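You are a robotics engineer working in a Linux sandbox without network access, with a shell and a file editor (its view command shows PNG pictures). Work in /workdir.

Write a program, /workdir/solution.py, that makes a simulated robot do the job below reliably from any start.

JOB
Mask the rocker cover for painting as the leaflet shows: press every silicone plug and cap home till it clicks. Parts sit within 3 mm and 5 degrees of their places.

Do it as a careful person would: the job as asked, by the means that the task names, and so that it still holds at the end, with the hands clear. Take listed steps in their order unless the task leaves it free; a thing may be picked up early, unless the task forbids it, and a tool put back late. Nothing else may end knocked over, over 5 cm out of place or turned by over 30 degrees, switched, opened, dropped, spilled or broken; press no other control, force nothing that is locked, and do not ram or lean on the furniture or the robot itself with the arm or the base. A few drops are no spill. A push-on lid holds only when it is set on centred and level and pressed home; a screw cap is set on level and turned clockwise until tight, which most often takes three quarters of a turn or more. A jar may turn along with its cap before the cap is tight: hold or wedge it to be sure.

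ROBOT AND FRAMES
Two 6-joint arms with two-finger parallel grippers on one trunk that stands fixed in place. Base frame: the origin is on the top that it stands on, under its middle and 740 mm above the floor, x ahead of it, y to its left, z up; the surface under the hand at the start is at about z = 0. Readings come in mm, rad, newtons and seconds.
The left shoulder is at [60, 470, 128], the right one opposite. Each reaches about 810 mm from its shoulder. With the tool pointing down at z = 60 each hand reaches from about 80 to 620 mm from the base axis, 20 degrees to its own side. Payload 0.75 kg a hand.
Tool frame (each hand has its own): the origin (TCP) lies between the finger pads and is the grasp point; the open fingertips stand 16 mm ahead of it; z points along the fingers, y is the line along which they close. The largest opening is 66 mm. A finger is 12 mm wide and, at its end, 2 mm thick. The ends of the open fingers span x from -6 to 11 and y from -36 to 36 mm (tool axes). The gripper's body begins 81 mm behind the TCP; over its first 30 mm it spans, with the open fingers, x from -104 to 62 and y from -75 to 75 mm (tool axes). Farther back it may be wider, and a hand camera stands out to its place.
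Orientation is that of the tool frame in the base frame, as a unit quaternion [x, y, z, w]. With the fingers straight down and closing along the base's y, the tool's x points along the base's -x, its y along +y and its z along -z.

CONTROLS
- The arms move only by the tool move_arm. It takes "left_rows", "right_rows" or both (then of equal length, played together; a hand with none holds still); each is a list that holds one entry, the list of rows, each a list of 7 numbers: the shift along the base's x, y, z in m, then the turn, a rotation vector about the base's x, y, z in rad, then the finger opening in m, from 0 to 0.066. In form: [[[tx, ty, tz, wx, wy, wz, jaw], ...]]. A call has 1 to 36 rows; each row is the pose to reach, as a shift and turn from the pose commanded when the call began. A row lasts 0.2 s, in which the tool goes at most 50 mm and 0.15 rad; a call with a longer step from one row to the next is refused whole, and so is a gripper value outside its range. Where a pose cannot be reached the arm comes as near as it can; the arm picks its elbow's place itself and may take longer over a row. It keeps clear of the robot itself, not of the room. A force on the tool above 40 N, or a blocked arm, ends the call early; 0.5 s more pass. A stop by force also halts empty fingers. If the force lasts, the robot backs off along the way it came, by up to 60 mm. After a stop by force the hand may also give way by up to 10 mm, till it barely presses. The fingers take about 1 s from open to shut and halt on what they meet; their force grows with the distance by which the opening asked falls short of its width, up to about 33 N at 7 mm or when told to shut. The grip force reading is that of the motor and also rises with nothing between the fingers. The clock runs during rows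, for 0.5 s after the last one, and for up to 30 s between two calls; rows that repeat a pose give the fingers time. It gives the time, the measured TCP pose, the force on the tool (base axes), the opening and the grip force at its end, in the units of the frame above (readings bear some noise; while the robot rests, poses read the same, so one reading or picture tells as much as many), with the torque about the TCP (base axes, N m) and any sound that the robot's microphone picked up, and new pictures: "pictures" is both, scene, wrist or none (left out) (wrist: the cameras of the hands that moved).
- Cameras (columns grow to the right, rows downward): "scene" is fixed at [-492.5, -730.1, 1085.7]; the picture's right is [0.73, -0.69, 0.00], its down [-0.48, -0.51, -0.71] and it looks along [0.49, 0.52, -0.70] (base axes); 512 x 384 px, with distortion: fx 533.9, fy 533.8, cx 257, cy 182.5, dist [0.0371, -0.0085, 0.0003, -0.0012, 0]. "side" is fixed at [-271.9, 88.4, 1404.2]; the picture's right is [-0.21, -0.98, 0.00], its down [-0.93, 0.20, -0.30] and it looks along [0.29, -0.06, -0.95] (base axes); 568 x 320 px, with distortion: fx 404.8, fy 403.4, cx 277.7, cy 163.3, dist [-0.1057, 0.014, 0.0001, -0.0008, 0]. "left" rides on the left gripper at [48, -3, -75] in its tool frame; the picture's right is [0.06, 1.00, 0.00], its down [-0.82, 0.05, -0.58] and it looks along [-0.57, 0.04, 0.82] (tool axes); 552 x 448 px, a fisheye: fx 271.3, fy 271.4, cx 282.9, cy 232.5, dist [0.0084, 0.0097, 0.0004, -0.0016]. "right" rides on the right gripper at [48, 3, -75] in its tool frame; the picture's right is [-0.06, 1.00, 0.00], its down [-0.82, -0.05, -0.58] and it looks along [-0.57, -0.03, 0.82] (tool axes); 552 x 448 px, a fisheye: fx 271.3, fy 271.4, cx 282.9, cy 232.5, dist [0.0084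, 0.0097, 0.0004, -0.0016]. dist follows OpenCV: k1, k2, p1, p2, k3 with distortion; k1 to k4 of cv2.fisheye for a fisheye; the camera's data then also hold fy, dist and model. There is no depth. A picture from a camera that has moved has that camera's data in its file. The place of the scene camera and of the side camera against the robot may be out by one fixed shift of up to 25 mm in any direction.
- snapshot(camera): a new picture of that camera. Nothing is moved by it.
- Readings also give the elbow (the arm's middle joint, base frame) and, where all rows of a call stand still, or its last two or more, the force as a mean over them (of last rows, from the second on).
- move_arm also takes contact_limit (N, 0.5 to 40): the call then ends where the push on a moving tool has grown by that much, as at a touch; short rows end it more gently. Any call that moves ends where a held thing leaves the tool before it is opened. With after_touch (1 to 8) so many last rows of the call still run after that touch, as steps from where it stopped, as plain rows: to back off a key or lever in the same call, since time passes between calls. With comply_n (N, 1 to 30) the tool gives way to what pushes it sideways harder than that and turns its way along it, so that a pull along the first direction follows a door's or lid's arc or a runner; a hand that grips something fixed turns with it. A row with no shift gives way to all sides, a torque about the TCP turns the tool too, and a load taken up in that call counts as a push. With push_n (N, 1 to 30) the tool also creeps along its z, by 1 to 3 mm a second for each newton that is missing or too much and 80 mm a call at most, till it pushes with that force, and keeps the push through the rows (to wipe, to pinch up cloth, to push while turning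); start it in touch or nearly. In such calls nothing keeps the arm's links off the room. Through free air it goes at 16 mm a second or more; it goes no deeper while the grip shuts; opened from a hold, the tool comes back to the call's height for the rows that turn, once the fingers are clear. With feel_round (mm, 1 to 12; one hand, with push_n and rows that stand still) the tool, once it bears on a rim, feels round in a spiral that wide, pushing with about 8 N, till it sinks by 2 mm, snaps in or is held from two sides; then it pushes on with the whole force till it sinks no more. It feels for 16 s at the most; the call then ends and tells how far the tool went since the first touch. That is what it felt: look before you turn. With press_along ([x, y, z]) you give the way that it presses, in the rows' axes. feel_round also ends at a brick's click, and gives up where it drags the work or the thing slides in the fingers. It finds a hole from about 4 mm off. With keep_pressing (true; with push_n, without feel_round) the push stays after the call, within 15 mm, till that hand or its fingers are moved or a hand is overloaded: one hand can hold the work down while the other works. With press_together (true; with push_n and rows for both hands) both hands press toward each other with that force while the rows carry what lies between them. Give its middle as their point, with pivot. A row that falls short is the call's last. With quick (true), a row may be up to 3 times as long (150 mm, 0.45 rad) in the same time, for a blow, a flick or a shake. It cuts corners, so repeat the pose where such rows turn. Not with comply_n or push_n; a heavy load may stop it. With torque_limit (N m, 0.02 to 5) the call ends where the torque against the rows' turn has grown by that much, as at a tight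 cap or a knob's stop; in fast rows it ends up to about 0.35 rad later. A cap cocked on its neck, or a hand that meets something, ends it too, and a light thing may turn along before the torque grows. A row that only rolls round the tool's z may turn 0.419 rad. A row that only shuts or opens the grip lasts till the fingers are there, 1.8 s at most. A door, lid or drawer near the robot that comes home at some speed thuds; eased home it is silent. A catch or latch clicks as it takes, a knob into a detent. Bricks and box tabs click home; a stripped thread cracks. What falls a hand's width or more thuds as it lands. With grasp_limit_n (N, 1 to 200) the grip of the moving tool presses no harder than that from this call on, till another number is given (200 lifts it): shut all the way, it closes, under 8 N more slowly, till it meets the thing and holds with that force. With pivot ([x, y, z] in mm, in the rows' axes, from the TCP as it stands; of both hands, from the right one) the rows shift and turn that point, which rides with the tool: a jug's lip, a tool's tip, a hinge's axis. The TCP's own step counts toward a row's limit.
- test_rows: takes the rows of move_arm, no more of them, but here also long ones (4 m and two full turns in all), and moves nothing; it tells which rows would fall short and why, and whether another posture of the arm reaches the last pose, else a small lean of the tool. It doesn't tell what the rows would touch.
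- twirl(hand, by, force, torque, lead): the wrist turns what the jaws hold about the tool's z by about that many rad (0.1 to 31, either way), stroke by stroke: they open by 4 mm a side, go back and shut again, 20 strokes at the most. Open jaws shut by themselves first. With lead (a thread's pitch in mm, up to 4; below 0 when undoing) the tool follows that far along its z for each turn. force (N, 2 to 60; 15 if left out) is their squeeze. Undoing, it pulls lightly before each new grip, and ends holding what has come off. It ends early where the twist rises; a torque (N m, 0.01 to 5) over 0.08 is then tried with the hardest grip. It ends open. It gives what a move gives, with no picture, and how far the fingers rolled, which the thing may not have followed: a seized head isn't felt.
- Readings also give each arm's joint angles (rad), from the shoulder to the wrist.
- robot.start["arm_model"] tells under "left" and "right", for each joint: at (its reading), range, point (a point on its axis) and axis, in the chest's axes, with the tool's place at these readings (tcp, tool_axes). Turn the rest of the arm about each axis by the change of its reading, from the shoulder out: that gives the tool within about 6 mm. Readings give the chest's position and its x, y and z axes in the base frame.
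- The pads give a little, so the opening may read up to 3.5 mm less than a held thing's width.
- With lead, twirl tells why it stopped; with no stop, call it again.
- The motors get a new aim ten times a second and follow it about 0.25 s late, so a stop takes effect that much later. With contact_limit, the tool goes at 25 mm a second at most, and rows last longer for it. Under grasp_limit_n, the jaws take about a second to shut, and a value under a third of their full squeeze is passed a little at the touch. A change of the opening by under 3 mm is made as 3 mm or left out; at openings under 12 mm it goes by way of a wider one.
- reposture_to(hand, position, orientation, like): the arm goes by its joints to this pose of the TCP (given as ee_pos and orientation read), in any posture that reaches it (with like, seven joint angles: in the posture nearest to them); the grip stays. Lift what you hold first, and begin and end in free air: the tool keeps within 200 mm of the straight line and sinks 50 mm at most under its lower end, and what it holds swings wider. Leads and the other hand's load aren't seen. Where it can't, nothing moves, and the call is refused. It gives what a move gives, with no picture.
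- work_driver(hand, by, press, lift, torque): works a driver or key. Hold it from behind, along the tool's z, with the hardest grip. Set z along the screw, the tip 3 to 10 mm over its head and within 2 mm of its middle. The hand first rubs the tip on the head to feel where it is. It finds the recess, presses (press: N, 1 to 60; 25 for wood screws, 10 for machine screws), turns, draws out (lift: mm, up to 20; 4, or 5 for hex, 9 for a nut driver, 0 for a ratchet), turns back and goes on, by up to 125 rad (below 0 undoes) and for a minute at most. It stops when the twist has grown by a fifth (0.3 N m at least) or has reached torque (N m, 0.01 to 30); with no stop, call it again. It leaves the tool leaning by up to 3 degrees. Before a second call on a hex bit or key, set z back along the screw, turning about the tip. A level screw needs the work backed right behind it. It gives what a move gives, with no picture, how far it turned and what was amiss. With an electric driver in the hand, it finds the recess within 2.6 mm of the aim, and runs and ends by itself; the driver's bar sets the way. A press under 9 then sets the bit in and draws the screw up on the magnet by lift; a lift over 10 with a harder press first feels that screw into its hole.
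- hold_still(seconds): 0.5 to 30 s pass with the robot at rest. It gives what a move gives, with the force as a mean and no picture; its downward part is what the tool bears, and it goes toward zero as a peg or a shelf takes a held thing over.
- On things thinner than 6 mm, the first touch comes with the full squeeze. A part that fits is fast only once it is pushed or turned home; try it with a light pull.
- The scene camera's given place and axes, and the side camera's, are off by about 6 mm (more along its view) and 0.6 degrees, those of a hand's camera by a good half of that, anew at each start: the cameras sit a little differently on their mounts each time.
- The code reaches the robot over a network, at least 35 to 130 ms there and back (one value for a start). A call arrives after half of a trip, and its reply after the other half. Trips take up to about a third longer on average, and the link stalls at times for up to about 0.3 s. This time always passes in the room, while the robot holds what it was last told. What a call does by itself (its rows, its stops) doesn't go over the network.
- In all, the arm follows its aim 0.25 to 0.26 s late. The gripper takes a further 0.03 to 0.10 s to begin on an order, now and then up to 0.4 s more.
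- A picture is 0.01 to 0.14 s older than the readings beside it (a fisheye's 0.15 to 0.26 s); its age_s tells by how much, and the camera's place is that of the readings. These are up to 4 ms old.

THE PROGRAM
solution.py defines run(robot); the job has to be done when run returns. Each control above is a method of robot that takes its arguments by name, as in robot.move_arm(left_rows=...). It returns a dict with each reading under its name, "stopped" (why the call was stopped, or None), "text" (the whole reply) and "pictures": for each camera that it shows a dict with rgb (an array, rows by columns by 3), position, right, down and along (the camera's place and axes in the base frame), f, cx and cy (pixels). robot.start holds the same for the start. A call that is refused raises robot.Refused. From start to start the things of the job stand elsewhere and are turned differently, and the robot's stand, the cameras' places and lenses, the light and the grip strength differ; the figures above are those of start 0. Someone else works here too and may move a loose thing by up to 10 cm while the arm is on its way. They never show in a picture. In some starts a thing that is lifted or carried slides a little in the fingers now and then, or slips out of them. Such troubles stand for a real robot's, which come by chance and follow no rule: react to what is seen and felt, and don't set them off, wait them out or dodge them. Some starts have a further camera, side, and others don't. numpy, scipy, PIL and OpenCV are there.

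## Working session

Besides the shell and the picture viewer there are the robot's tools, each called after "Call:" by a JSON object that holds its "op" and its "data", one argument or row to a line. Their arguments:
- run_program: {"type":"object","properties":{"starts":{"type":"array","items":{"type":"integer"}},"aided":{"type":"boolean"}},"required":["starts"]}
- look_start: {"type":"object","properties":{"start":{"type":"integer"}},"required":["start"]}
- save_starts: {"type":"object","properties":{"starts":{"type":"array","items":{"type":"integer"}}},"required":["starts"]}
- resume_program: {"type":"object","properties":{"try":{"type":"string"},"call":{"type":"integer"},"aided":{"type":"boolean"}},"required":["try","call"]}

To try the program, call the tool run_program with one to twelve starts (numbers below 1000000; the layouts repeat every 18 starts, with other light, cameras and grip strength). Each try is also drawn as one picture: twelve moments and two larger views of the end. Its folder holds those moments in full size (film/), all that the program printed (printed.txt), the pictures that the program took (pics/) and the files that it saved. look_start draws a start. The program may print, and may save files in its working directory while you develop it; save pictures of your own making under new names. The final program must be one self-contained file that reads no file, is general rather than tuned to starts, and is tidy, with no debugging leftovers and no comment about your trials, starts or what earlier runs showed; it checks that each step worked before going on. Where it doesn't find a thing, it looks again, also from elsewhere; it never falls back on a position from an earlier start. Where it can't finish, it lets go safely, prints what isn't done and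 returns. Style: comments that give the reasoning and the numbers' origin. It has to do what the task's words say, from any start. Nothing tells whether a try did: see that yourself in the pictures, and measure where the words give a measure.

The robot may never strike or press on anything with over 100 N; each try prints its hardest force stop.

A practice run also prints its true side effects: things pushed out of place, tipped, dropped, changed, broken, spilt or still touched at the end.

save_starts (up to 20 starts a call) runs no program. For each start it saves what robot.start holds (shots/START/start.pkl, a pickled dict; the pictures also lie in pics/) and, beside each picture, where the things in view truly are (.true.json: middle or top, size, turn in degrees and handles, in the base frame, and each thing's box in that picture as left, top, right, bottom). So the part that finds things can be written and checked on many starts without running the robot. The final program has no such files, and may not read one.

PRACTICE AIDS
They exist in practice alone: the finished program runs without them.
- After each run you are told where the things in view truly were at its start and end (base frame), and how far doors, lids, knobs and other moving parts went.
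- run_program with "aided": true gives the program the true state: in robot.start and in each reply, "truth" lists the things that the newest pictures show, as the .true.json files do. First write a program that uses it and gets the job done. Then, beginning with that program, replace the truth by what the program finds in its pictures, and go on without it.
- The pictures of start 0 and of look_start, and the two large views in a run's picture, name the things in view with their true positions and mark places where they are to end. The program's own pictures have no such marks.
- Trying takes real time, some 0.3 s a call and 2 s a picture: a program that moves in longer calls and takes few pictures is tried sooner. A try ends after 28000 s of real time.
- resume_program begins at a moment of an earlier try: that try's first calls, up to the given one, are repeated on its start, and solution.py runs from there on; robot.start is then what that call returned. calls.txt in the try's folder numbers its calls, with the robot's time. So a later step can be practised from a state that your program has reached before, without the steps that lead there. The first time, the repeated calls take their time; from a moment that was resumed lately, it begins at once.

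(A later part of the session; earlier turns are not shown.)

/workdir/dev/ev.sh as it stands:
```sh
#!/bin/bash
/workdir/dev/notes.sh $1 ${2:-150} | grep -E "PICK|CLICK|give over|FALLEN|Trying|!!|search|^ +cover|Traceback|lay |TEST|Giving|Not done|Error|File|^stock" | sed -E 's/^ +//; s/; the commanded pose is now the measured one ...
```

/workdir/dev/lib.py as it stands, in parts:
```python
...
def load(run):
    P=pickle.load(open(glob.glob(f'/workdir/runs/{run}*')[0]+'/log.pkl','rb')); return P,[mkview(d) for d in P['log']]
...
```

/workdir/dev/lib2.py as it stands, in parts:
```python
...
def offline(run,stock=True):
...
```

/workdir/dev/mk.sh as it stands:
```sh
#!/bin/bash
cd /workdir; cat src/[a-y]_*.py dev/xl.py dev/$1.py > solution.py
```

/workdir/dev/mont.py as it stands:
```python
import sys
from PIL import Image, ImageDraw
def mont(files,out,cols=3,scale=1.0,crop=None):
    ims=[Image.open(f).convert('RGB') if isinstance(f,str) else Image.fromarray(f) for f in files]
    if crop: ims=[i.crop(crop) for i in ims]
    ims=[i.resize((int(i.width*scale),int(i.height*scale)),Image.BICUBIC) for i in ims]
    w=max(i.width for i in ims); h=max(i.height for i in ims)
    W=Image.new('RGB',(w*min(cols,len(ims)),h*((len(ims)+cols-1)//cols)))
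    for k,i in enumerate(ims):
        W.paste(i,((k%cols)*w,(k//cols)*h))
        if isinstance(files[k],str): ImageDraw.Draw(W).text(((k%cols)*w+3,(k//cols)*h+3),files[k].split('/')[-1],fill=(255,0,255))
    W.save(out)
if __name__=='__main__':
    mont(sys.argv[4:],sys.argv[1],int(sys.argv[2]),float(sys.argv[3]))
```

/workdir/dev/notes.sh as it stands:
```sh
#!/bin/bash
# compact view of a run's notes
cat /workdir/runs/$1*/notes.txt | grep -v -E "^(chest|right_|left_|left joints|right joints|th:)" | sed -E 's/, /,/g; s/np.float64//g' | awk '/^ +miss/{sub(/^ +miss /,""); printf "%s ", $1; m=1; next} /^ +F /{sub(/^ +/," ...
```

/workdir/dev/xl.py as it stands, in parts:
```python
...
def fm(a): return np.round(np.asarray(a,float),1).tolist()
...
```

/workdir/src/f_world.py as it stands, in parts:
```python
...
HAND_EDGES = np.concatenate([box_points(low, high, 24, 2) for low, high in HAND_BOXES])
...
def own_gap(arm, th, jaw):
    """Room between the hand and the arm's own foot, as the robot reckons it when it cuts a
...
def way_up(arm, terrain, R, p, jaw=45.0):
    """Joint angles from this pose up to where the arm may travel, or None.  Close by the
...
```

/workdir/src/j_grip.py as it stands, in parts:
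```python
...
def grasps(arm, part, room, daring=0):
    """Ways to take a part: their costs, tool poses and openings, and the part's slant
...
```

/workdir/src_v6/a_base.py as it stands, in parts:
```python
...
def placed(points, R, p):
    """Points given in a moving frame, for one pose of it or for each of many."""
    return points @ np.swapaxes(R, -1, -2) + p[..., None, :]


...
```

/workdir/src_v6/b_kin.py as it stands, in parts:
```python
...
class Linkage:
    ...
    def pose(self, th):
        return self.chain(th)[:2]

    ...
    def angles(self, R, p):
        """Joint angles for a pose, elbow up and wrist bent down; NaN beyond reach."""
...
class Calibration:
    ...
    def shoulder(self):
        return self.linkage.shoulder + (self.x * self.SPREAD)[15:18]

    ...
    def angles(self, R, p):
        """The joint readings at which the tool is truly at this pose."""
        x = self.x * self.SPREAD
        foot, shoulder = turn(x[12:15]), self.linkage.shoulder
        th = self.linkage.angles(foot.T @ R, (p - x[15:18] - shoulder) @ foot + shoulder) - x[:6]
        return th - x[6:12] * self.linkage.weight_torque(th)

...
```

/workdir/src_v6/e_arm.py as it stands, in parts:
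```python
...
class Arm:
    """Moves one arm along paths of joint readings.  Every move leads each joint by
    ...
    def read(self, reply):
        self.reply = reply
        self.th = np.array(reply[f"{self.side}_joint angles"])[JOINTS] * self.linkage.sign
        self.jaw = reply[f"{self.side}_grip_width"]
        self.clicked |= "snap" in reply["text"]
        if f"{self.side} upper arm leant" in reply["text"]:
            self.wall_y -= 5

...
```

```bash
cd /workdir; grep -n -A4 "v126\|v140\|v150" runs/040_start106/notes.txt | cut -c1-420 | head -40; python - <<'EOF'
import pickle,numpy as np
P=pickle.load(open('/workdir/runs/040_start106/log.pkl','rb'))
for k,o in P['moves']:
    if any(a-1<o['t']<a+4 for a in (1157,1296,1421)): print(o['t'],o['right_grip_width'],np.round(o['right_joint angles'],2),o['right_ee_pos'],list(k.values())[0][0][-1][-1])
EOF
```

```text
308:PICK gre t1157 v126 cost 3.3 [-112.4, -273.8, 5.9] az0.00 -> (48, -35) r r lean 20 sup 0.89 d [0.2, -0.3, 0.6] str 0
309-  boards 0/0 7/11 0/0
310-TEST right hand would fall short: row 7 (row 7: the arm would meet the robot's body; short by 10.0 mm and 0.0 rad; no clear posture reaches the last pose from here; it does with the tool turned by [-0.227, 0.105, 0.087] rad about the base axes)
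311-TEST right hand would fall short: row 18, 19 (row 18: the arm would meet the robot's body; short by 10.0 mm and 0.0 rad; no clear posture reaches the last pose from here; it does with the tool turned by [-0.227, 0.105, 0.087] rad about the base axes)
312-TEST right hand would fall short: row 18, 19 (row 18: the arm would meet the robot's body; short by 6.0 mm and 0.0 rad; no clear posture reaches the last pose from here; it does with the tool turned by [-0.227, 0.105, 0.07] rad about the base axes)
--
363:PICK gre t1296 v140 cost 3.6 [-112.2, -274.0, 5.9] az0.00 -> (4, 134) r r lean -20 sup 0.89 d [0.3, 1.1, 1.0] str 0
364-  boards 0/0 10/19 0/0
365-TEST right hand would fall short: row 6, 7 (row 6: the arm would meet the robot's body; short by 3.0 mm and 0.0 rad; no clear posture reaches the last pose from here; it does with the tool turned by [-0.227, 0.105, 0.087] rad about the base axes)
366-TEST right hand would fall short: row 18, 19, 20 (row 18: the arm would meet the robot's body; short by 7.0 mm and 0.0 rad; no clear posture reaches the last pose from here; it does with the tool turned by [-0.209, -0.105, 0.105] rad about the base axes)
367-TEST right hand would fall short: row 19, 20 (row 19: the arm would meet the robot's body; short by 13.0 mm and 0.0 rad; no clear posture reaches the last pose from here; it does with the tool turned by [-0.227, -0.105, 0.087] rad about the base axes)
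--
408:PICK gre t1421 v150 cost 5.4 [-111.9, -273.0, 5.9] az0.00 -> (4, 134) r r lean -15 sup 0.88 d [0.3, 0.1, 1.1] str 0
409-  boards 0/0 11/20 0/0
410-TEST right hand would fall short: row 6 (row 6: the arm would meet the robot's body; short by 9.0 mm and 0.0 rad; no clear posture reaches the last pose from here; it does with the tool turned by [-0.227, 0.105, 0.07] rad about the base axes)
411-TEST right hand would fall short: row 18, 19, 20 (row 18: the arm would meet the robot's body; short by 10.0 mm and 0.0 rad; no clear posture reaches the last pose from here; it does with the tool turned by [-0.227, -0.105, 0.105] rad about the base axes)
412-TEST right hand would fall short: row 18, 19, 20 (row 18: the arm would meet the robot's body; short by 5.0 mm and 0.0 rad; no clear posture reaches the last pose from here; it does with the tool turned by [-0.227, -0.105, 0.087] rad about the base axes)
1156.7 66.0 [ 1.17 -0.55  0.    2.58  0.41  1.08 -1.74] [63.1, -282.3, 93.5] 0.066
1158.1 21.2 [ 1.19 -0.51  0.    2.62  0.41  1.02 -1.73] [61.5, -284.2, 77.6] 0.0208
1296.3 66.0 [ 1.2  -0.51  0.    2.57  0.36  1.08  1.44] [66.3, -283.7, 89.1] 0.066
1297.8 21.1 [ 1.17 -0.49  0.    2.61  0.4   1.03  1.39] [66.3, -284.1, 76.3] 0.0208
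1421.0 65.9 [ 1.29 -0.5   0.    2.55  0.28  1.06  1.56] [64.6, -281.3, 86.3] 0.066
1422.5 21.1 [ 1.28 -0.5   0.    2.6   0.3   1.    1.56] [64.3, -282.0, 76.2] 0.0208
```

```bash
cd /workdir/dev; cat > o10.py <<'EOF'
from lib2 import *
P=pickle.load(open('/workdir/runs/040_start106/log.pkl','rb'))
A=Arm(types.SimpleNamespace(start=P['start']),'right'); L=A.linkage
for k,o in P['moves']:
    if o['t'] in (1158.1,1297.8,1422.5):
        A.read(o); R,p=L.pose(A.th); print(fm(p),np.round(R,2).tolist())
        for dz in range(0,75,10):
            th=L.angles(R,p-[0,0,dz]); 
            q=placed(HAND_EDGES,R,p-[0,0,dz]-L.shoulder*[1,1,0]); x,y,z=q.T; g=np.maximum.reduce([np.hypot(x,y)-121,np.abs(y)-107,z-90]); j=g.argmin()
            print(dz,np.round(th,2),'%.1f'%own_gap(A,th,21.),fm(q[j]),fm(HAND_EDGES[j]))
EOF
python o10.py
```

```text
[61.6, -284.1, 77.5] [[0.86, -0.42, -0.3], [-0.39, -0.91, 0.17], [-0.34, -0.03, -0.94]]
0 [ 1.19 -0.51  2.62  0.41  1.02 -1.73] 26.1 [62.7, 141.5, 126.9] [53.0, 13.0, -72.0]
10 [ 1.19 -0.48  2.64  0.42  0.98 -1.75] 26.1 [74.2, 135.9, 122.9] [63.0, 13.0, -82.0]
20 [ 1.19 -0.45  2.66  0.43  0.93 -1.78] 24.0 [5.2, 98.4, 120.5] [16.0, 76.0, -75.0]
30 [ 1.19 -0.42  2.68  0.45  0.88 -1.81] 20.5 [5.2, 98.4, 110.5] [16.0, 76.0, -75.0]
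40 [ 1.19 -0.38  2.7   0.47  0.83 -1.84] 10.5 [5.2, 98.4, 100.5] [16.0, 76.0, -75.0]
50 [ 1.19 -0.34  2.71  0.5   0.79 -1.88] 0.5 [5.2, 98.4, 90.5] [16.0, 76.0, -75.0]
60 [ 1.19 -0.3   2.73  0.53  0.74 -1.92] -8.6 [5.2, 98.4, 80.5] [16.0, 76.0, -75.0]
70 [ 1.19 -0.26  2.74  0.56  0.69 -1.96] -8.6 [5.2, 98.4, 70.5] [16.0, 76.0, -75.0]
[66.1, -284.0, 76.5] [[-0.86, 0.42, -0.3], [0.39, 0.91, 0.16], [0.34, 0.02, -0.94]]
0 [ 1.17 -0.49  2.61  0.4   1.03  1.39] 26.8 [95.4, 118.9, 129.2] [-85.0, -22.0, -87.0]
10 [ 1.17 -0.46  2.63  0.42  0.98  1.37] 25.8 [95.4, 118.9, 119.2] [-85.0, -22.0, -87.0]
20 [ 1.17 -0.43  2.65  0.43  0.94  1.34] 24.2 [74.0, 128.7, 117.7] [-60.0, -22.0, -87.0]
30 [ 1.17 -0.4   2.67  0.45  0.89  1.31] 20.1 [9.9, 98.9, 110.1] [-16.0, -76.0, -75.0]
40 [ 1.17 -0.37  2.69  0.47  0.84  1.28] 10.1 [9.9, 98.9, 100.1] [-16.0, -76.0, -75.0]
50 [ 1.17 -0.33  2.71  0.49  0.79  1.25] 0.1 [9.9, 98.9, 90.1] [-16.0, -76.0, -75.0]
60 [ 1.17 -0.29  2.72  0.52  0.74  1.21] -8.1 [9.9, 98.9, 80.1] [-16.0, -76.0, -75.0]
70 [ 1.17 -0.24  2.73  0.56  0.69  1.16] -8.1 [9.9, 98.9, 70.1] [-16.0, -76.0, -75.0]
[64.4, -282.3, 76.2] [[-0.87, 0.43, -0.22], [0.41, 0.9, 0.14], [0.26, 0.03, -0.97]]
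0 [ 1.28 -0.5   2.6   0.31  1.    1.56] 29.4 [88.5, 121.3, 137.6] [-85.0, -22.0, -87.0]
10 [ 1.28 -0.47  2.62  0.31  0.95  1.54] 28.7 [88.5, 121.3, 127.6] [-85.0, -22.0, -87.0]
20 [ 1.28 -0.44  2.64  0.33  0.91  1.52] 27.2 [88.5, 121.3, 117.6] [-85.0, -22.0, -87.0]
30 [ 1.28 -0.41  2.66  0.34  0.86  1.5 ] 22.4 [2.2, 102.6, 112.4] [-16.0, -76.0, -75.0]
40 [ 1.28 -0.38  2.68  0.36  0.81  1.48] 12.4 [2.2, 102.6, 102.4] [-16.0, -76.0, -75.0]
50 [ 1.28 -0.34  2.7   0.38  0.76  1.45] 2.4 [2.2, 102.6, 92.4] [-16.0, -76.0, -75.0]
60 [ 1.28 -0.3   2.71  0.4   0.71  1.42] -4.4 [2.2, 102.6, 82.4] [-16.0, -76.0, -75.0]
70 [ 1.28 -0.26  2.73  0.43  0.65  1.38] -4.4 [2.2, 102.6, 72.4] [-16.0, -76.0, -75.0]
```

```bash
cd /workdir/dev; cat > o11.py <<'EOF'
from lib2 import *
for run,side,c in (('040_start106',1,(-112,-273)),('040_start100',0,(-34,362))):
    W,V=offline(run); A=W.arms[side]
    part=min(W.loose,key=lambda p:np.linalg.norm(p.centre[:2]-c)); print(run,part.kind.name,part.centre,part.axis)
    room=W.room(A,without=part)
    for f in (0,2,4):
        part.failures=f; t=time.time()
        cost,R,p,jaw,slant=grasps(A,part,room); print('fail',f,len(cost),'%.1fs'%(time.time()-t))
        th=A.calibration.angles(R,p); tot=cost.copy()
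        for _ in range(4):
            k=tot.argmin()
            if not np.isfinite(tot[k]): break
            w=way_up(A,room.cluttered,R[k],p[k],jaw[k])
            print('  cost %.1f'%cost[k],'y',fm(R[k][:,1]),'z',fm(R[k][:,2]),'jaw %.0f'%jaw[k],np.round(th[k],2),'own %.0f'%own_gap(A,th[k],jaw[k]),'slant %.2f'%slant[k],None if w is None else (len(w),fm(own_gap(A,w,jaw[k]).min())))
            tot[np.abs(th-th[k]).max(1)<0.12]=np.inf
EOF
python o11.py
```

```text
040_start106 green stud cap [-112.4  -273.78    5.95] [ 0.93 -0.38  0.  ]
fail 0 3432 0.5s
  cost 3.0 y [0.7, -0.7, 0.0] z [-0.5, -0.5, -0.7] jaw 34 [ 1.25  0.24  2.28  0.34  1.32 -2.83] own 62 slant nan (7, 61.6)
  cost 3.3 y [0.7, -0.7, 0.0] z [-0.4, -0.4, -0.8] jaw 34 [ 1.29  0.11  2.36  0.31  1.18 -2.78] own 49 slant nan (7, 49.1)
  cost 4.6 y [-0.7, 0.7, 0.0] z [-0.4, -0.4, -0.9] jaw 34 [1.32 0.06 2.4  0.29 1.11 0.4 ] own 47 slant nan (7, 46.6)
fail 2 9592 0.8s
  cost 3.0 y [0.7, -0.7, 0.0] z [-0.5, -0.5, -0.7] jaw 34 [ 1.25  0.24  2.28  0.34  1.32 -2.83] own 62 slant nan (7, 61.6)
  cost 3.3 y [0.7, -0.7, 0.0] z [-0.4, -0.4, -0.8] jaw 34 [ 1.29  0.11  2.36  0.31  1.18 -2.78] own 49 slant nan (7, 49.1)
  cost 3.4 y [-0.4, -0.9, 0.3] z [-0.4, -0.1, -0.9] jaw 21 [ 1.19 -0.11  2.56  0.42  0.95 -1.77] own 12 slant -1.22 (8, 12.0)
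  cost 3.4 y [0.4, 0.9, -0.3] z [-0.4, -0.1, -0.9] jaw 21 [ 1.19 -0.11  2.57  0.43  0.94  1.37] own 12 slant 1.22 (8, 11.7)
fail 4 9592 0.7s
  cost 3.0 y [0.7, -0.7, 0.0] z [-0.5, -0.5, -0.7] jaw 34 [ 1.25  0.24  2.28  0.34  1.32 -2.83] own 62 slant nan (7, 61.6)
  cost 3.3 y [0.7, -0.7, 0.0] z [-0.4, -0.4, -0.8] jaw 34 [ 1.29  0.11  2.36  0.31  1.18 -2.78] own 49 slant nan (7, 49.1)
  cost 3.4 y [-0.4, -0.9, 0.3] z [-0.4, -0.1, -0.9] jaw 21 [ 1.19 -0.11  2.56  0.42  0.95 -1.77] own 12 slant -1.22 (8, 12.0)
  cost 3.4 y [0.4, 0.9, -0.3] z [-0.4, -0.1, -0.9] jaw 21 [ 1.19 -0.11  2.57  0.43  0.94  1.37] own 12 slant 1.22 (8, 11.7)
040_start100 blue thread plug [-34.33 361.97   5.77] [0.99 0.05 0.14]
fail 0 9592 0.7s
fail 2 9592 0.6s
fail 4 9592 0.6s
```

```bash
cd /workdir/dev; ./ev.sh 040_start100 170 | grep -v TEST | sed -n 8,32p; cat q10.py
```

```text
PICK blu t447 v55 cost 2.9 [123.9,251.1,5.8] az0.14 -> (-48,40) l - lean 45 sup 0.79 d [-0.9,1.7,0.7] str 0 => ok
PICK blu t505 v60 cost 4.9 [-2.1,265.1,17.8] az0.14 -> (0,-132) l l lean -5 sup 0.87 d [0.3,-0.6,-0.2] str 0
lay left 0.06 0.8 [165.81 333.99   5.77] [0.64 0.76 0.14]
PICK blu t548 v64 cost 0.7 [165.6,332.0,5.8] az0.14 -> (0,-132) l - lean -35 sup 0.75 d [-0.3,0.5,-0.6] str 0 => ok
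cover board [  0.82 267.    -0.  ] -0.05 [34.57 74.  ]
cover board [  0.13 262.02  -0.  ] -0.06 [36.36 74.  ]
search [  0.13 262.02  -0.  ]
search [-70. 210.   0.]
search [110. 210.   0.]
search [-70. 390.   0.]
search [110. 390.   0.]
search [260. 330.   0.]
search [-70.   0.   0.]
search [110.   0.   0.]
search [ -70. -210.    0.]
search [ 110. -210.    0.]
search [ 260. -330.    0.]
!! None ["right hand out of reach,approached as far as the arm can: row 17 (row 17: the arm can't take that pose from this posture; short by 16.0 mm and 0.07 rad)"]
search [ -70. -390.    0.]
search [ 110. -390.    0.]
Giving up: no blue is to be found.
Not done: 1 of 4 of the blues.
Not done: 2 of 2 of the oranges.
Not done: 4 of 4 of the greens.
from lib2 import *
W,V=offline('039_start82',False); A=W.arms[0]; b=W.boards[0]; print(b.p,b.yaw,A.calibration.shoulder())
W.take_stock(V[94:98],np.array([-41,358,5.8]),40); part=W.loose[0]; print(part.centre,part.axis)
A.can_reach=lambda p:(print('test',len(p)),True)[1]
W.park=lambda a:0
def tr(arm,goal,*a,**k): print('travel',goal,route(arm,W.terrain(arm),arm.th,goal)); arm.th=goal
W.travel=tr
def mv(path,*a,**k): A.th=path[-1]; R,p=A.pose(); print('move',fm(p+R@PAD),fm(R[:,2]),fm(R[:,1]),A.th)
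A.move=mv; W.find_again=lambda *a:0
t=time.time(); print(W.make_room(part),time.time()-t,b.p)
```

```bash
cd /workdir/dev; grep -v TEST ../runs/040_start100/notes.txt | grep -n "make room\|cover board\|costs" | cut -c1-150 | tail -12; cat > o12.py <<'EOF'
from lib2 import *
W,V=offline('040_start100'); A=W.arms[0]; b=W.boards[0]; print(b.p,b.yaw,A.calibration.shoulder())
part=min(W.loose,key=lambda p:np.linalg.norm(p.centre[:2]-(-34,362))); W.loose=[part]
for sh,yaw in ((b.p[1],b.yaw),(267,-.05),(262,-.06),(252,-.06),(242,-.06)):
    b.p=np.array([0.5,sh,0]); b.yaw=yaw
    room=W.room(A,without=part)
    part.failures=4
    cost,R,p,jaw,slant=grasps(A,part,room); print('board',sh,np.isfinite(cost).sum())
    th=A.calibration.angles(R,p); tot=cost.copy()
    for _ in range(4):
        k=tot.argmin()
        if not np.isfinite(tot[k]): break
        w=way_up(A,room.cluttered,R[k],p[k],jaw[k])
        print('  cost %.1f'%cost[k],'y',fm(R[k][:,1]),'z',fm(R[k][:,2]),'jaw %.0f'%jaw[k],np.round(th[k],2),'own %.0f'%own_gap(A,th[k],jaw[k]),'slant %.2f'%slant[k],None if w is None else (len(w),fm(own_gap(A,w,jaw[k]).min())))
        tot[np.abs(th-th[k]).max(1)<0.12]=np.inf
EOF
python o12.py
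```

```text
106:  costs [[4.9, 5.3, 4.5], [3.6, 3.9, 2.9], [99.0, 99.0, 99.0]]
126:  costs [[4.9, 5.3], [99.0, 99.0]]
135:  costs [[99.0, 99.0], [0.7, 1.1]]
155:  costs [[99.0]]
157:    make room [-34.38 362.02   5.77] [ -0.18 -20.    -0.  ] 0.5 15.0
159:    cover board [  0.82 267.    -0.  ] -0.05 [34.57 74.  ]
162:  costs [[99.0]]
164:    make room [-34.28 362.8    5.77] [ -0.69 -12.98  -0.  ] 0.45 15.0
166:    cover board [  0.13 262.02  -0.  ] -0.06 [36.36 74.  ]
169:  costs [[99.0]]
171:  costs [[99.0]]
173:  costs [[99.0]]
[  4. 280.  -0.] -0.008912599333562013 [-106.7   481.35  129.86]
board 280.0 0
board 267 320
  cost 1.6 y [-0.1, 1.0, 0.0] z [-0.6, -0.0, -0.8] jaw 20 [-0.48  0.08  2.49 -0.33  1.2  -0.27] own 7 slant 0.73 (12, 6.8)
  cost 2.6 y [0.1, -1.0, 0.0] z [-0.7, -0.0, -0.7] jaw 20 [-0.46  0.14  2.46 -0.35  1.26  2.9 ] own 6 slant -0.64 (12, 6.0)
  cost 2.6 y [1.0, 0.1, 0.0] z [-0.0, 0.5, -0.9] jaw 40 [-1.25 -0.01  2.49  0.17  1.15  0.2 ] own 8 slant nan (8, 7.7)
  cost 2.8 y [0.1, -1.0, 0.0] z [-0.6, -0.0, -0.8] jaw 20 [-0.52 -0.    2.54 -0.32  1.15  2.82] own 0 slant -0.82 (12, 0.3)
board 262 588
  cost 1.0 y [-0.1, 1.0, 0.0] z [-0.6, -0.0, -0.8] jaw 24 [-0.48  0.09  2.49 -0.33  1.2  -0.27] own 6 slant 0.73 (12, 5.6)
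  cost 1.8 y [0.1, -1.0, 0.0] z [-0.7, -0.0, -0.7] jaw 24 [-0.46  0.14  2.46 -0.35  1.26  2.9 ] own 5 slant -0.64 (12, 4.6)
  cost 2.2 y [1.0, 0.1, 0.0] z [-0.0, 0.5, -0.9] jaw 40 [-1.25 -0.    2.5   0.17  1.15  0.2 ] own 8 slant nan (8, 7.7)
  cost 2.3 y [0.1, -1.0, 0.0] z [-0.8, -0.0, -0.6] jaw 20 [-0.41  0.29  2.39 -0.36  1.37  2.96] own 8 slant -0.47 (12, 7.7)
board 252 682
  cost 0.9 y [-0.1, 1.0, 0.0] z [-0.6, -0.0, -0.8] jaw 24 [-0.48  0.09  2.49 -0.33  1.2  -0.27] own 6 slant 0.73 (12, 5.6)
  cost 1.8 y [0.1, -1.0, 0.0] z [-0.7, -0.0, -0.7] jaw 24 [-0.46  0.14  2.46 -0.35  1.26  2.9 ] own 5 slant -0.64 (12, 4.6)
  cost 2.0 y [1.0, 0.2, 0.0] z [-0.1, 0.5, -0.9] jaw 40 [-1.16  0.01  2.48  0.11  1.16  0.13] own 11 slant nan (7, 11.3)
  cost 2.1 y [0.1, -1.0, 0.0] z [-0.8, -0.0, -0.6] jaw 24 [-0.41  0.29  2.39 -0.36  1.37  2.96] own 6 slant -0.47 (12, 6.1)
board 242 674
  cost 0.9 y [-0.1, 1.0, 0.0] z [-0.6, -0.0, -0.8] jaw 24 [-0.48  0.09  2.49 -0.33  1.2  -0.27] own 6 slant 0.73 (12, 5.6)
  cost 1.8 y [0.1, -1.0, 0.0] z [-0.7, -0.0, -0.7] jaw 24 [-0.46  0.14  2.46 -0.35  1.26  2.9 ] own 5 slant -0.64 (12, 4.6)
  cost 2.0 y [1.0, 0.2, 0.0] z [-0.1, 0.5, -0.9] jaw 40 [-1.16  0.01  2.48  0.11  1.16  0.13] own 11 slant nan (7, 11.3)
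  cost 2.1 y [0.1, -1.0, 0.0] z [-0.8, -0.0, -0.6] jaw 24 [-0.41  0.29  2.39 -0.36  1.37  2.96] own 6 slant -0.47 (12, 6.1)
```

```bash
cd /workdir; dev/mk.sh e17; python -c "import ast;ast.parse(open('solution.py').read())"
```

```text
(no output)
```

Call:
{"op": "run_program", "data": {
  "starts": [118,124,112]
}}

```text
start 118: the program ran to its end; ended at 4 s after 1 calls; force stops 0; side effects: none; picture: runs/043_start118/film.png
truly, at the start (base frame, mm): yellow filler plug middle [116.0, 308.0, 28.0], turned -90.0 degrees; red well plug middle [116.0, 238.0, 28.0], turned -90.0 degrees; red well plug middle [241.0, 198.0, 28.0], turned 61.0 degrees; red well plug middle [186.0, 210.0, 28.0], turned 119.0 degrees; blue thread plug middle [244.0, 340.0, 18.0], turned 164.0 degrees; blue thread plug middle [136.0, 352.0, 6.0], turned 105.0 degrees; blue thread plug middle [294.0, 241.0, 6.0], turned -163.0 degrees; blue thread plug middle [168.0, 255.0, 18.0], turned -138.0 degrees; orange stub cap middle [217.0, -358.0, 13.0], turned -108.0 degrees; orange stub cap middle [174.0, -261.0, 21.0], turned -172.0 degrees; green stud cap middle [263.0, -304.0, 12.0], turned -19.0 degrees; green stud cap middle [87.0, -232.0, 18.0], turned 26.0 degrees; green stud cap middle [217.0, -286.0, 18.0], turned -139.0 degrees; green stud cap middle [284.0, -238.0, 6.0], turned 70.0 degrees; masking leaflet middle [424.0, -117.0, 133.0], turned -96.0 degrees; rocker cover middle [170.0, -10.0, 34.0], turned -90.0 degrees
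truly, at the end (base frame, mm): yellow filler plug middle [116.0, 308.0, 28.0], turned -90.0 degrees; red well plug middle [116.0, 238.0, 28.0], turned -90.0 degrees; red well plug middle [241.0, 198.0, 28.0], turned 61.0 degrees; red well plug middle [186.0, 210.0, 28.0], turned 119.0 degrees; blue thread plug middle [244.0, 340.0, 18.0], turned 164.0 degrees; blue thread plug middle [136.0, 352.0, 6.0], turned 105.0 degrees; blue thread plug middle [294.0, 241.0, 6.0], turned -163.0 degrees; blue thread plug middle [168.0, 255.0, 18.0], turned -138.0 degrees; orange stub cap middle [217.0, -358.0, 13.0], turned -108.0 degrees; orange stub cap middle [174.0, -261.0, 21.0], turned -172.0 degrees; green stud cap middle [263.0, -304.0, 12.0], turned -19.0 degrees; green stud cap middle [87.0, -232.0, 18.0], turned 26.0 degrees; green stud cap middle [217.0, -286.0, 18.0], turned -139.0 degrees; green stud cap middle [284.0, -238.0, 6.0], turned 70.0 degrees; plug board middle [174.0, 270.0, 10.0], turned -90.0 degrees; cap board middle [169.0, -275.0, 11.0], turned -90.0 degrees
0 2

start 124: the program ran to its end; ended at 4 s after 1 calls; force stops 0; side effects: none; picture: runs/043_start124/film.png
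truly, at the start (base frame, mm): yellow filler plug middle [66.0, 293.0, 16.0], turned 126.0 degrees; red well plug middle [116.0, 238.0, 28.0], turned -90.0 degrees; red well plug middle [207.0, 363.0, 12.0], turned 150.0 degrees; red well plug middle [288.0, 239.0, 12.0], turned -126.0 degrees; blue thread plug middle [259.0, 332.0, 18.0], turned -151.0 degrees; blue thread plug middle [151.0, 277.0, 18.0], turned -59.0 degrees; blue thread plug middle [220.0, 229.0, 18.0], turned 78.0 degrees; blue thread plug middle [112.0, 342.0, 18.0], turned 112.0 degrees; orange stub cap middle [148.0, -361.0, 9.0], turned -101.0 degrees; orange stub cap middle [245.0, -301.0, 21.0], turned 153.0 degrees; green stud cap middle [199.0, -250.0, 18.0], turned 103.0 degrees; green stud cap middle [59.0, -283.0, 6.0], turned -109.0 degrees; green stud cap middle [186.0, -318.0, 18.0], turned 109.0 degrees; green stud cap middle [282.0, -228.0, 6.0], turned -127.0 degrees; masking leaflet middle [421.0, 45.0, 133.0], turned -92.0 degrees; rocker cover middle [170.0, -10.0, 34.0], turned -90.0 degrees
truly, at the end (base frame, mm): yellow filler plug middle [66.0, 293.0, 16.0], turned 126.0 degrees; red well plug middle [116.0, 238.0, 28.0], turned -90.0 degrees; red well plug middle [207.0, 363.0, 12.0], turned 150.0 degrees; red well plug middle [288.0, 239.0, 12.0], turned -126.0 degrees; blue thread plug middle [259.0, 332.0, 18.0], turned -151.0 degrees; blue thread plug middle [151.0, 277.0, 18.0], turned -59.0 degrees; blue thread plug middle [220.0, 229.0, 18.0], turned 78.0 degrees; blue thread plug middle [112.0, 342.0, 18.0], turned 112.0 degrees; orange stub cap middle [148.0, -361.0, 9.0], turned -101.0 degrees; orange stub cap middle [245.0, -301.0, 21.0], turned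 153.0 degrees; green stud cap middle [199.0, -250.0, 18.0], turned 103.0 degrees; green stud cap middle [59.0, -283.0, 6.0], turned -109.0 degrees; green stud cap middle [186.0, -318.0, 18.0], turned 109.0 degrees; green stud cap middle [282.0, -228.0, 6.0], turned -127.0 degrees; masking leaflet middle [421.0, 45.0, 133.0], turned -92.0 degrees; plug board middle [174.0, 270.0, 10.0], turned -90.0 degrees
0 2

start 112: the program ran to its end; ended at 3 s after 1 calls; force stops 0; side effects: none; picture: runs/043_start112/film.png
truly, at the start (base frame, mm): yellow filler plug middle [161.0, 300.0, 16.0], turned -60.0 degrees; red well plug middle [274.0, 177.0, 15.0], turned 137.0 degrees; red well plug middle [279.0, 308.0, 28.0], turned -90.0 degrees; red well plug middle [359.0, 235.0, 28.0], turned -25.0 degrees; blue thread plug middle [192.0, 382.0, 6.0], turned -102.0 degrees; blue thread plug middle [336.0, 288.0, 27.0], turned -90.0 degrees; blue thread plug middle [244.0, 407.0, 6.0], turned -94.0 degrees; blue thread plug middle [318.0, 335.0, 18.0], turned 76.0 degrees; orange stub cap middle [351.0, -295.0, 21.0], turned 140.0 degrees; orange stub cap middle [224.0, -350.0, 9.0], turned -82.0 degrees; green stud cap middle [274.0, -247.0, 24.0], turned -90.0 degrees; green stud cap middle [258.0, -329.0, 18.0], turned 118.0 degrees; green stud cap middle [338.0, -259.0, 18.0], turned 173.0 degrees; green stud cap middle [193.0, -290.0, 18.0], turned 89.0 degrees; masking leaflet middle [524.0, -71.0, 133.0], turned -77.0 degrees; rocker cover middle [270.0, -10.0, 34.0], turned -90.0 degrees
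truly, at the end (base frame, mm): yellow filler plug middle [161.0, 300.0, 16.0], turned -60.0 degrees; red well plug middle [274.0, 177.0, 15.0], turned 137.0 degrees; red well plug middle [279.0, 308.0, 28.0], turned -90.0 degrees; red well plug middle [359.0, 235.0, 28.0], turned -25.0 degrees; blue thread plug middle [192.0, 382.0, 6.0], turned -102.0 degrees; blue thread plug middle [336.0, 288.0, 27.0], turned -90.0 degrees; blue thread plug middle [244.0, 407.0, 6.0], turned -94.0 degrees; blue thread plug middle [318.0, 335.0, 18.0], turned 76.0 degrees; orange stub cap middle [351.0, -295.0, 21.0], turned 140.0 degrees; orange stub cap middle [224.0, -350.0, 9.0], turned -82.0 degrees; green stud cap middle [274.0, -247.0, 24.0], turned -90.0 degrees; green stud cap middle [258.0, -329.0, 18.0], turned 118.0 degrees; green stud cap middle [338.0, -259.0, 18.0], turned 173.0 degrees; green stud cap middle [193.0, -290.0, 18.0], turned 89.0 degrees; plug board middle [274.0, 270.0, 10.0], turned -90.0 degrees; cap board middle [269.0, -275.0, 11.0], turned -90.0 degrees
0 2
```

```bash
cd /workdir; cat runs/043_start118/notes.txt | head; cat src/c_view.py
```

```text
Giving up: operands could not be broadcast together with shapes (12,48) (3,) .
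Not done: 1 of 1 of the yellow filler plugs.
Not done: 3 of 3 of the red well plugs.
Not done: 4 of 4 of the blue thread plugs.
Not done: 2 of 2 of the orange stub caps.
Not done: 4 of 4 of the green stud caps.
# ---------------------------------------------------------------------------
# Pictures of the hand cameras
# ---------------------------------------------------------------------------
# One finger in the tool frame, with y counted outward from its tip's inner face.
# The three sharp edges of its outline, each with the dark side on its right:
FINGER_EDGES = np.array([[[16.9, 21.9, -28.5], [8.4, 3.4, 13.9]],
                         [[5.0, 0.0, 17.5], [-1.2, -0.1, 17.2]],
                         [[-3.5, 0.4, 13.4], [-23.3, 5.9, -40.7]]])
# Its two convex pieces, the wedge and the knuckle behind it:
FINGER_PIECES = (np.array([[7.4, 0, 17.6], [-3.3, 0, 17.3], [7.7, 1.9, 17.5], [18, 24.2, -33.6],
                           [16, 6.8, -35], [-27, 6.9, -51], [-27, 8, -57], [10, 30, -57]]),
                 np.array([[16, 6.8, -35], [18, 24.2, -33.6], [24, 6.6, -42], [27, 7, -50],
                           [27, 24, -44], [28, 24, -54], [18, 8, -66], [18, 26, -66],
                           [-20, 7, -56], [-20, 7, -72]]))
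GREY, WARM = (1 / 3, 1 / 3, 1 / 3), (1.0, 1.0, -2.0)
CALIBRATED = np.diag(np.repeat([0.004, 0.9], 3) ** 2)      # covariance (rad, mm) of a pose got from the joints


def both_fingers(points, jaw):
    shifted = points + np.multiply.outer(jaw, [[0, 0.5, 0]])
    return shifted, shifted * [1, -1, 1]


class View:
    """A fisheye picture with the pose (R, p) from which it was taken."""

    def __init__(self, picture, th, jaw, gains=1.0):
        self.rgb, self.gains = picture["rgb"], gains
        self.covariance = CALIBRATED
        self.contours = {}
        self.focal = np.array([picture["f"], picture["fy"]])
        self.centre = np.array([picture["cx"], picture["cy"]])
        self.dist = np.r_[np.array(picture["dist"])[::-1], 1.0]
        self.th, self.jaw = th, jaw
        self.R, self.p = np.eye(3), np.zeros(3)
        self.hidden = np.zeros(self.rgb.shape[:2], np.uint8)

    @cached_property
    def smooth(self):
        return cv2.GaussianBlur((self.rgb * self.gains).astype(np.float32), (0, 0), 0.7)

    @cached_property
    def warmth(self):
        """Red less blue, over the brightness; NaN where hidden.  In any light the bench
        has about 0.08 more than the grey and white things, and the boards 0.17."""
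        warmth = (self.smooth[..., 0] - self.smooth[..., 2]) / (self.smooth.sum(2) + 10)
        return np.where(self.hidden, np.nan, np.clip(warmth, -0.1, 0.3)).astype(np.float32)

    @cached_property
    def colours(self):
        """For each pixel, 1 + the number of the kind whose colour it has, else 0.  Orange
        in bright light pales to the boards' saturation, but is far richer in red;
        dark pixels must be more saturated, as grain and shade colour them."""
        hue, saturation, value = cv2.split(cv2.cvtColor(np.maximum(self.smooth, 0), cv2.COLOR_RGB2HSV))
        hue, chroma = (hue + 60) % 360 - 60, saturation * value
        colours = np.zeros(hue.shape, np.uint8)
        for k, kind in enumerate(KINDS):
            low, high, least = kind.hue
            colours[(hue > low) & (hue < high) & (chroma > np.minimum(least * value + 8, 105))] = k + 1
        return colours * (1 - self.hidden)

    def contour(self, kind):
        """Rays to the outlines of this kind's colour, and outward directions at them."""
        if kind not in self.contours:
            mask = cv2.morphologyEx((self.colours == KINDS.index(kind) + 1).astype(np.uint8),
                                    cv2.MORPH_OPEN, np.ones((3, 3), np.uint8))
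            outlines = cv2.findContours(mask, cv2.RETR_EXTERNAL, cv2.CHAIN_APPROX_NONE)[0]
            pixels = np.concatenate([np.zeros((1, 2), int)] + [o[:, 0] for o in outlines])[:30000]
            blurred = cv2.GaussianBlur(mask.astype(np.float32), (0, 0), 1.3)
            normals = -unit(np.stack([cv2.Sobel(blurred, -1, *d)[pixels[:, 1], pixels[:, 0]] for d in ((1, 0), (0, 1))], 1))
            pixels, strength = self.find_edges(pixels + 0.5 * normals, normals, kind.tint, 2.5)
            pixels, normals = pixels[strength > 6], normals[strength > 6]
            rays = self.rays(pixels) @ self.R
            self.contours[kind] = rays, unit(self.rays(pixels + normals) @ self.R - rays)
        return [v @ self.R.T for v in self.contours[kind]]

    def doubt(self, point):
        """Covariance of where this view puts a point, from the doubt about its own pose."""
        jac = np.c_[np.cross(np.eye(3), point - self.p).T, np.eye(3)]
        return jac @ self.covariance @ jac.T + 0.1 ** 2 * np.eye(3)

    def project(self, points, R=None, p=None):
        c = (points - (self.p if p is None else p)) @ (self.R if R is None else R)
        r = np.hypot(c[..., 0], c[..., 1]) + 1e-9
        angle = np.arctan2(r, c[..., 2])
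        bent = angle * np.polyval(self.dist, np.minimum(angle, 1.3) ** 2)      # the lens's formula holds only so far
        return self.centre + self.focal * c[..., :2] * (bent / r)[..., None]

    def rays(self, pixels):
        xy = (pixels - self.centre) / self.focal
        bent = np.linalg.norm(xy, axis=-1) + 1e-9
        angle = bent
        for _ in range(5):
            angle = bent / np.polyval(self.dist, angle ** 2)
        c = np.concatenate([xy * (np.sin(angle) / bent)[..., None], np.cos(angle)[..., None]], -1)
        return c @ self.R.T

    def on_plane(self, pixels, z):
        rays = self.rays(pixels)
        return self.p + rays * ((z - self.p[2]) / np.minimum(rays[..., 2], -1e-3))[..., None]

    def sample(self, image, pixels, outside=0):
        at = pixels.astype(np.float32)
        flat = at.ndim == 2
        at = at[:, None] if flat else at
        how = cv2.INTER_NEAREST if image.dtype == np.uint8 else cv2.INTER_CUBIC
        values = cv2.remap(image, at[..., 0], at[..., 1], how, borderValue=outside)
        return values[:, 0] if flat else values

    def shows(self, points):
        return self.sample(self.hidden, self.project(points), 1) == 0

    def paint(self, mask, points, R=None, p=None):
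        """Fills the outline of a convex body; its edges are cut up, as the lens bends them."""
        a, b = np.triu_indices(len(points), 1)
        t = np.linspace(0, 1, 5)[:, None, None]
        pixels = self.project((points[a] * t + points[b] * (1 - t)).reshape(-1, 3), R, p)
        cv2.fillConvexPoly(mask, cv2.convexHull(np.round(pixels).astype(np.int32)), 1)

    def hide_fingers(self, mount):
        rows, cols = np.indices(self.hidden.shape)
        mask = (np.hypot(cols - self.centre[0], rows - self.centre[1]) > 295).astype(np.uint8)
        for piece in FINGER_PIECES:
            for finger in both_fingers(piece, self.jaw):
                self.paint(mask, finger, *mount)
        self.hidden = cv2.dilate(mask, np.ones((3, 3), np.uint8))

    def hide_hand(self, R, p, jaw):
        """Leaves out the other hand, which is in this pose, except for a finger behind what it holds."""
        side = unit(self.p - p) @ R[:, 1]
        bodies = [finger for piece in FINGER_PIECES for finger, sign in zip(both_fingers(piece, jaw), (1, -1))
                  if sign * side > -0.2]
        for body in bodies + [corners(*box) for box in HAND_BOXES]:
            self.paint(self.hidden, placed(body, R, p))

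    def edge_normals(self, points, outward, along, R=None, p=None):
        """Pixels of points on edges, and unit normals that point to the edges' outer side."""
        pixels = self.project(points, R, p)
        t = self.project(points + 0.01 * along, R, p) - pixels
        normals = unit(np.c_[-t[:, 1], t[:, 0]])
        side = ((self.project(points + 0.01 * outward, R, p) - pixels) * normals).sum(1)
        return pixels, normals * np.where(side < 0, -1, 1)[:, None]

    def find_edges(self, pixels, normals, tints, reach):
        """Along each normal, where the tinted picture falls most steeply (to a
        fraction of a pixel), and by how much per pixel: zero if hidden or absent."""
        s = np.arange(-reach - 1, reach + 1.01, 0.5)
        line = pixels[:, None] + normals[:, None] * s[:, None]
        profile = (self.sample(self.smooth, line) * np.asarray(tints)[..., None, :]).sum(-1)
        fall = profile[:, :-2] - profile[:, 2:]
        k = (fall[:, 1:-1] * (1 - 0.3 * (s[2:-2] / reach) ** 2)).argmax(1) + 1
        i = np.arange(len(k))
        a, b, c = fall[i, k - 1], fall[i, k], fall[i, k + 1]
        offset = s[k + 1] + 0.5 * np.clip((a - c) / (2 * (a - 2 * b + c) - 1e-6), -1, 1)
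        covered = self.sample(self.hidden, line, 1) * (np.abs(s - offset[:, None]) <= 1.5)
        seen = ~covered.any(1) & (b >= 0.97 * np.maximum(a, c))
        return pixels + normals * offset[:, None], np.where(seen, np.maximum(b, 0), 0)

    def best_shift(self, pixels, normals, tints, reach):
        """The common shift of all these edges that fits the picture best."""
        steps = np.arange(-reach, reach + 0.1, 1.5)
        shifts = np.stack(np.meshgrid(steps, steps), -1).reshape(-1, 2)
        at = pixels[:, None] + shifts
        fall = self.sample(self.smooth, at - normals[:, None]) - self.sample(self.smooth, at + normals[:, None])
        fall = (fall * np.asarray(tints)[..., None, :]).sum(-1) * (1 - self.sample(self.hidden, at, 1))
        score = np.tanh(fall / 25).sum(0) * (1 - 0.15 * (shifts ** 2).sum(1) / reach ** 2)
        return shifts[score.argmax()]


def white_balance(view):
    """Gains that give the bench, which fills the top of this picture, its usual colour and brightness."""
    pixels = view.rgb[20:150][view.hidden[20:150] == 0] + 1.0
    brightness = pixels.sum(1, keepdims=True)
    return np.array([0.383, 0.341, 0.276]) / np.median(pixels / brightness, 0) * 450 / np.median(brightness)


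def fit_mount(views, R, p):
    """The camera's true pose in the tool frame, from the outline of the fingers,
    starting at the stated pose, which is some 3 mm and 0.3 degrees off."""
    t = np.linspace(0, 1, 12)[:, None, None]
    points = (FINGER_EDGES[:, 0] * t + FINGER_EDGES[:, 1] * (1 - t)).reshape(-1, 3)
    along = np.tile(FINGER_EDGES[:, 1] - FINGER_EDGES[:, 0], (12, 1))
    outward = np.tile([[1.0, 0.5, 0.5], [0, -1, 1], [-1, -1, 0]], (12, 1))
    along, outward = (np.r_[v, v * [1, -1, 1]] for v in (along, outward))
    spread = np.r_[[0.004] * 3, [3.0] * 3]
    x = np.zeros(6)
    for reach in (26, 16, 8, 4, 2):
        found = []
        for view in views:
            edge = np.concatenate(both_fingers(points, view.jaw))
            pixels, normals = view.edge_normals(edge, outward, along, turn(x[:3]) @ R, p + x[3:])
            target, strength = view.find_edges(pixels, normals, -np.array(GREY), reach)
            found.append((view, edge, target, normals * (strength > 10)[:, None]))

        def residual(x):
            off = [((v.project(e, turn(x[:3]) @ R, p + x[3:]) - t) * n).sum(1) for v, e, t, n in found]
            return with_prior(np.concatenate(off), 0.25 * reach, x / spread)

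        x = gauss_newton(residual, x, 3, 1e-5)[0]
    return turn(x[:3]) @ R, p + x[3:]
```

```bash
cd /workdir; sed -i 's/FINGER_EDGES/FINGER_RIDGES/g' src/f_world.py; cat > dev/dups.py <<'EOF'
import ast,collections,glob
c=collections.Counter()
for f in sorted(glob.glob('/workdir/src/[a-y]_*.py')):
    for n in ast.parse(open(f).read()).body:
        if isinstance(n,(ast.FunctionDef,ast.ClassDef)): c[n.name]+=1
        elif isinstance(n,ast.Assign): c.update(x.id for t in n.targets for x in ast.walk(t) if isinstance(x,ast.Name))
d=[k for k,v in c.items() if v>1]
if d: print('DUPLICATES',d)
EOF
echo 'python dev/dups.py' >> dev/mk.sh; dev/mk.sh e17; python -m pyflakes solution.py 2>/dev/null | head
```

```text
(no output)
```

Call:
{"op": "run_program", "data": {
  "starts": [118,124,112]
}}

```text
start 118: the program ran to its end; ended at 1947 s after 886 calls; force stops 0; side effects: none; picture: runs/044_start118/film.png
truly, at the start (base frame, mm): yellow filler plug middle [116.0, 308.0, 28.0], turned -90.0 degrees; red well plug middle [116.0, 238.0, 28.0], turned -90.0 degrees; red well plug middle [241.0, 198.0, 28.0], turned 61.0 degrees; red well plug middle [186.0, 210.0, 28.0], turned 119.0 degrees; blue thread plug middle [244.0, 340.0, 18.0], turned 164.0 degrees; blue thread plug middle [136.0, 352.0, 6.0], turned 105.0 degrees; blue thread plug middle [294.0, 241.0, 6.0], turned -163.0 degrees; blue thread plug middle [168.0, 255.0, 18.0], turned -138.0 degrees; orange stub cap middle [217.0, -358.0, 13.0], turned -108.0 degrees; orange stub cap middle [174.0, -261.0, 21.0], turned -172.0 degrees; green stud cap middle [263.0, -304.0, 12.0], turned -19.0 degrees; green stud cap middle [87.0, -232.0, 18.0], turned 26.0 degrees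; green stud cap middle [217.0, -286.0, 18.0], turned -139.0 degrees; green stud cap middle [284.0, -238.0, 6.0], turned 70.0 degrees; masking leaflet middle [424.0, -117.0, 133.0], turned -96.0 degrees; rocker cover middle [170.0, -10.0, 34.0], turned -90.0 degrees
truly, at the end (base frame, mm): yellow filler plug middle [126.0, 111.0, 60.0], turned -40.0 degrees; red well plug middle [170.0, -9.0, 60.0], turned -39.0 degrees; red well plug middle [170.0, -89.0, 60.0], turned 114.0 degrees; red well plug middle [170.0, 71.0, 60.0], turned 154.0 degrees; blue thread plug middle [122.0, -49.0, 59.0], turned 55.0 degrees; blue thread plug middle [122.0, -129.0, 59.0], turned 10.0 degrees; blue thread plug middle [122.0, 31.0, 59.0], turned 135.0 degrees; blue thread plug middle [170.0, -141.0, 59.0], turned 70.0 degrees; orange stub cap middle [218.0, -94.0, 60.0], turned 120.0 degrees; orange stub cap middle [218.0, -139.0, 60.0], turned -106.0 degrees; green stud cap middle [220.0, 113.0, 59.0], turned 121.0 degrees; green stud cap middle [218.0, 36.0, 59.0], turned -18.0 degrees; green stud cap middle [174.0, 125.0, 59.0], turned -21.0 degrees; green stud cap middle [218.0, -44.0, 59.0], turned 104.0 degrees; cap board middle [169.0, -275.0, 11.0], turned -90.0 degrees; plug board middle [175.0, 255.0, 10.0], turned -90.0 degrees
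14 1047

start 124: the program ran to its end; ended at 1864 s after 866 calls; force stops 0; side effects: none; picture: runs/044_start124/film.png
truly, at the start (base frame, mm): yellow filler plug middle [66.0, 293.0, 16.0], turned 126.0 degrees; red well plug middle [116.0, 238.0, 28.0], turned -90.0 degrees; red well plug middle [207.0, 363.0, 12.0], turned 150.0 degrees; red well plug middle [288.0, 239.0, 12.0], turned -126.0 degrees; blue thread plug middle [259.0, 332.0, 18.0], turned -151.0 degrees; blue thread plug middle [151.0, 277.0, 18.0], turned -59.0 degrees; blue thread plug middle [220.0, 229.0, 18.0], turned 78.0 degrees; blue thread plug middle [112.0, 342.0, 18.0], turned 112.0 degrees; orange stub cap middle [148.0, -361.0, 9.0], turned -101.0 degrees; orange stub cap middle [245.0, -301.0, 21.0], turned 153.0 degrees; green stud cap middle [199.0, -250.0, 18.0], turned 103.0 degrees; green stud cap middle [59.0, -283.0, 6.0], turned -109.0 degrees; green stud cap middle [186.0, -318.0, 18.0], turned 109.0 degrees; green stud cap middle [282.0, -228.0, 6.0], turned -127.0 degrees; masking leaflet middle [421.0, 45.0, 133.0], turned -92.0 degrees; rocker cover middle [170.0, -10.0, 34.0], turned -90.0 degrees
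truly, at the end (base frame, mm): yellow filler plug middle [126.0, 109.0, 60.0], turned -126.0 degrees; red well plug middle [170.0, 68.0, 60.0], turned -33.0 degrees; red well plug middle [169.0, -12.0, 60.0], turned -65.0 degrees; red well plug middle [168.0, -92.0, 60.0], turned 63.0 degrees; blue thread plug middle [120.0, -51.0, 59.0], turned 14.0 degrees; blue thread plug middle [121.0, 29.0, 59.0], turned 70.0 degrees; blue thread plug middle [167.0, -144.0, 59.0], turned 68.0 degrees; blue thread plug middle [119.0, -131.0, 59.0], turned 44.0 degrees; orange stub cap middle [215.0, -143.0, 60.0], turned 170.0 degrees; orange stub cap middle [216.0, -98.0, 60.0], turned -70.0 degrees; green stud cap middle [217.0, 32.0, 59.0], turned -17.0 degrees; green stud cap middle [175.0, 122.0, 59.0], turned 87.0 degrees; green stud cap middle [216.0, -48.0, 59.0], turned -55.0 degrees; green stud cap middle [220.0, 109.0, 59.0], turned 143.0 degrees; plug board middle [174.0, 270.0, 10.0], turned -90.0 degrees; cap board middle [169.0, -275.0, 11.0], turned -90.0 degrees
14 993

start 112: the program ran to its end; ended at 1520 s after 727 calls; force stops 0; side effects: none; picture: runs/044_start112/film.png
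truly, at the start (base frame, mm): yellow filler plug middle [161.0, 300.0, 16.0], turned -60.0 degrees; red well plug middle [274.0, 177.0, 15.0], turned 137.0 degrees; red well plug middle [279.0, 308.0, 28.0], turned -90.0 degrees; red well plug middle [359.0, 235.0, 28.0], turned -25.0 degrees; blue thread plug middle [192.0, 382.0, 6.0], turned -102.0 degrees; blue thread plug middle [336.0, 288.0, 27.0], turned -90.0 degrees; blue thread plug middle [244.0, 407.0, 6.0], turned -94.0 degrees; blue thread plug middle [318.0, 335.0, 18.0], turned 76.0 degrees; orange stub cap middle [351.0, -295.0, 21.0], turned 140.0 degrees; orange stub cap middle [224.0, -350.0, 9.0], turned -82.0 degrees; green stud cap middle [274.0, -247.0, 24.0], turned -90.0 degrees; green stud cap middle [258.0, -329.0, 18.0], turned 118.0 degrees; green stud cap middle [338.0, -259.0, 18.0], turned 173.0 degrees; green stud cap middle [193.0, -290.0, 18.0], turned 89.0 degrees; masking leaflet middle [524.0, -71.0, 133.0], turned -77.0 degrees; rocker cover middle [270.0, -10.0, 34.0], turned -90.0 degrees
truly, at the end (base frame, mm): yellow filler plug middle [226.0, 110.0, 60.0], turned 24.0 degrees; red well plug middle [270.0, -90.0, 60.0], turned 144.0 degrees; red well plug middle [270.0, 70.0, 60.0], turned 8.0 degrees; red well plug middle [270.0, -10.0, 60.0], turned 25.0 degrees; blue thread plug middle [270.0, -142.0, 59.0], turned 13.0 degrees; blue thread plug middle [222.0, 30.0, 59.0], turned -91.0 degrees; blue thread plug middle [222.0, -130.0, 59.0], turned 64.0 degrees; blue thread plug middle [222.0, -50.0, 59.0], turned 37.0 degrees; orange stub cap middle [318.0, -140.0, 60.0], turned -140.0 degrees; orange stub cap middle [318.0, -95.0, 60.0], turned 14.0 degrees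; green stud cap middle [274.0, 124.0, 59.0], turned 28.0 degrees; green stud cap middle [320.0, 112.0, 59.0], turned -154.0 degrees; green stud cap middle [318.0, 35.0, 59.0], turned -126.0 degrees; green stud cap middle [318.0, -45.0, 59.0], turned -58.0 degrees; plug board middle [271.0, 272.0, 10.0], turned -88.0 degrees; cap board middle [269.0, -275.0, 11.0], turned -90.0 degrees
14 815
```

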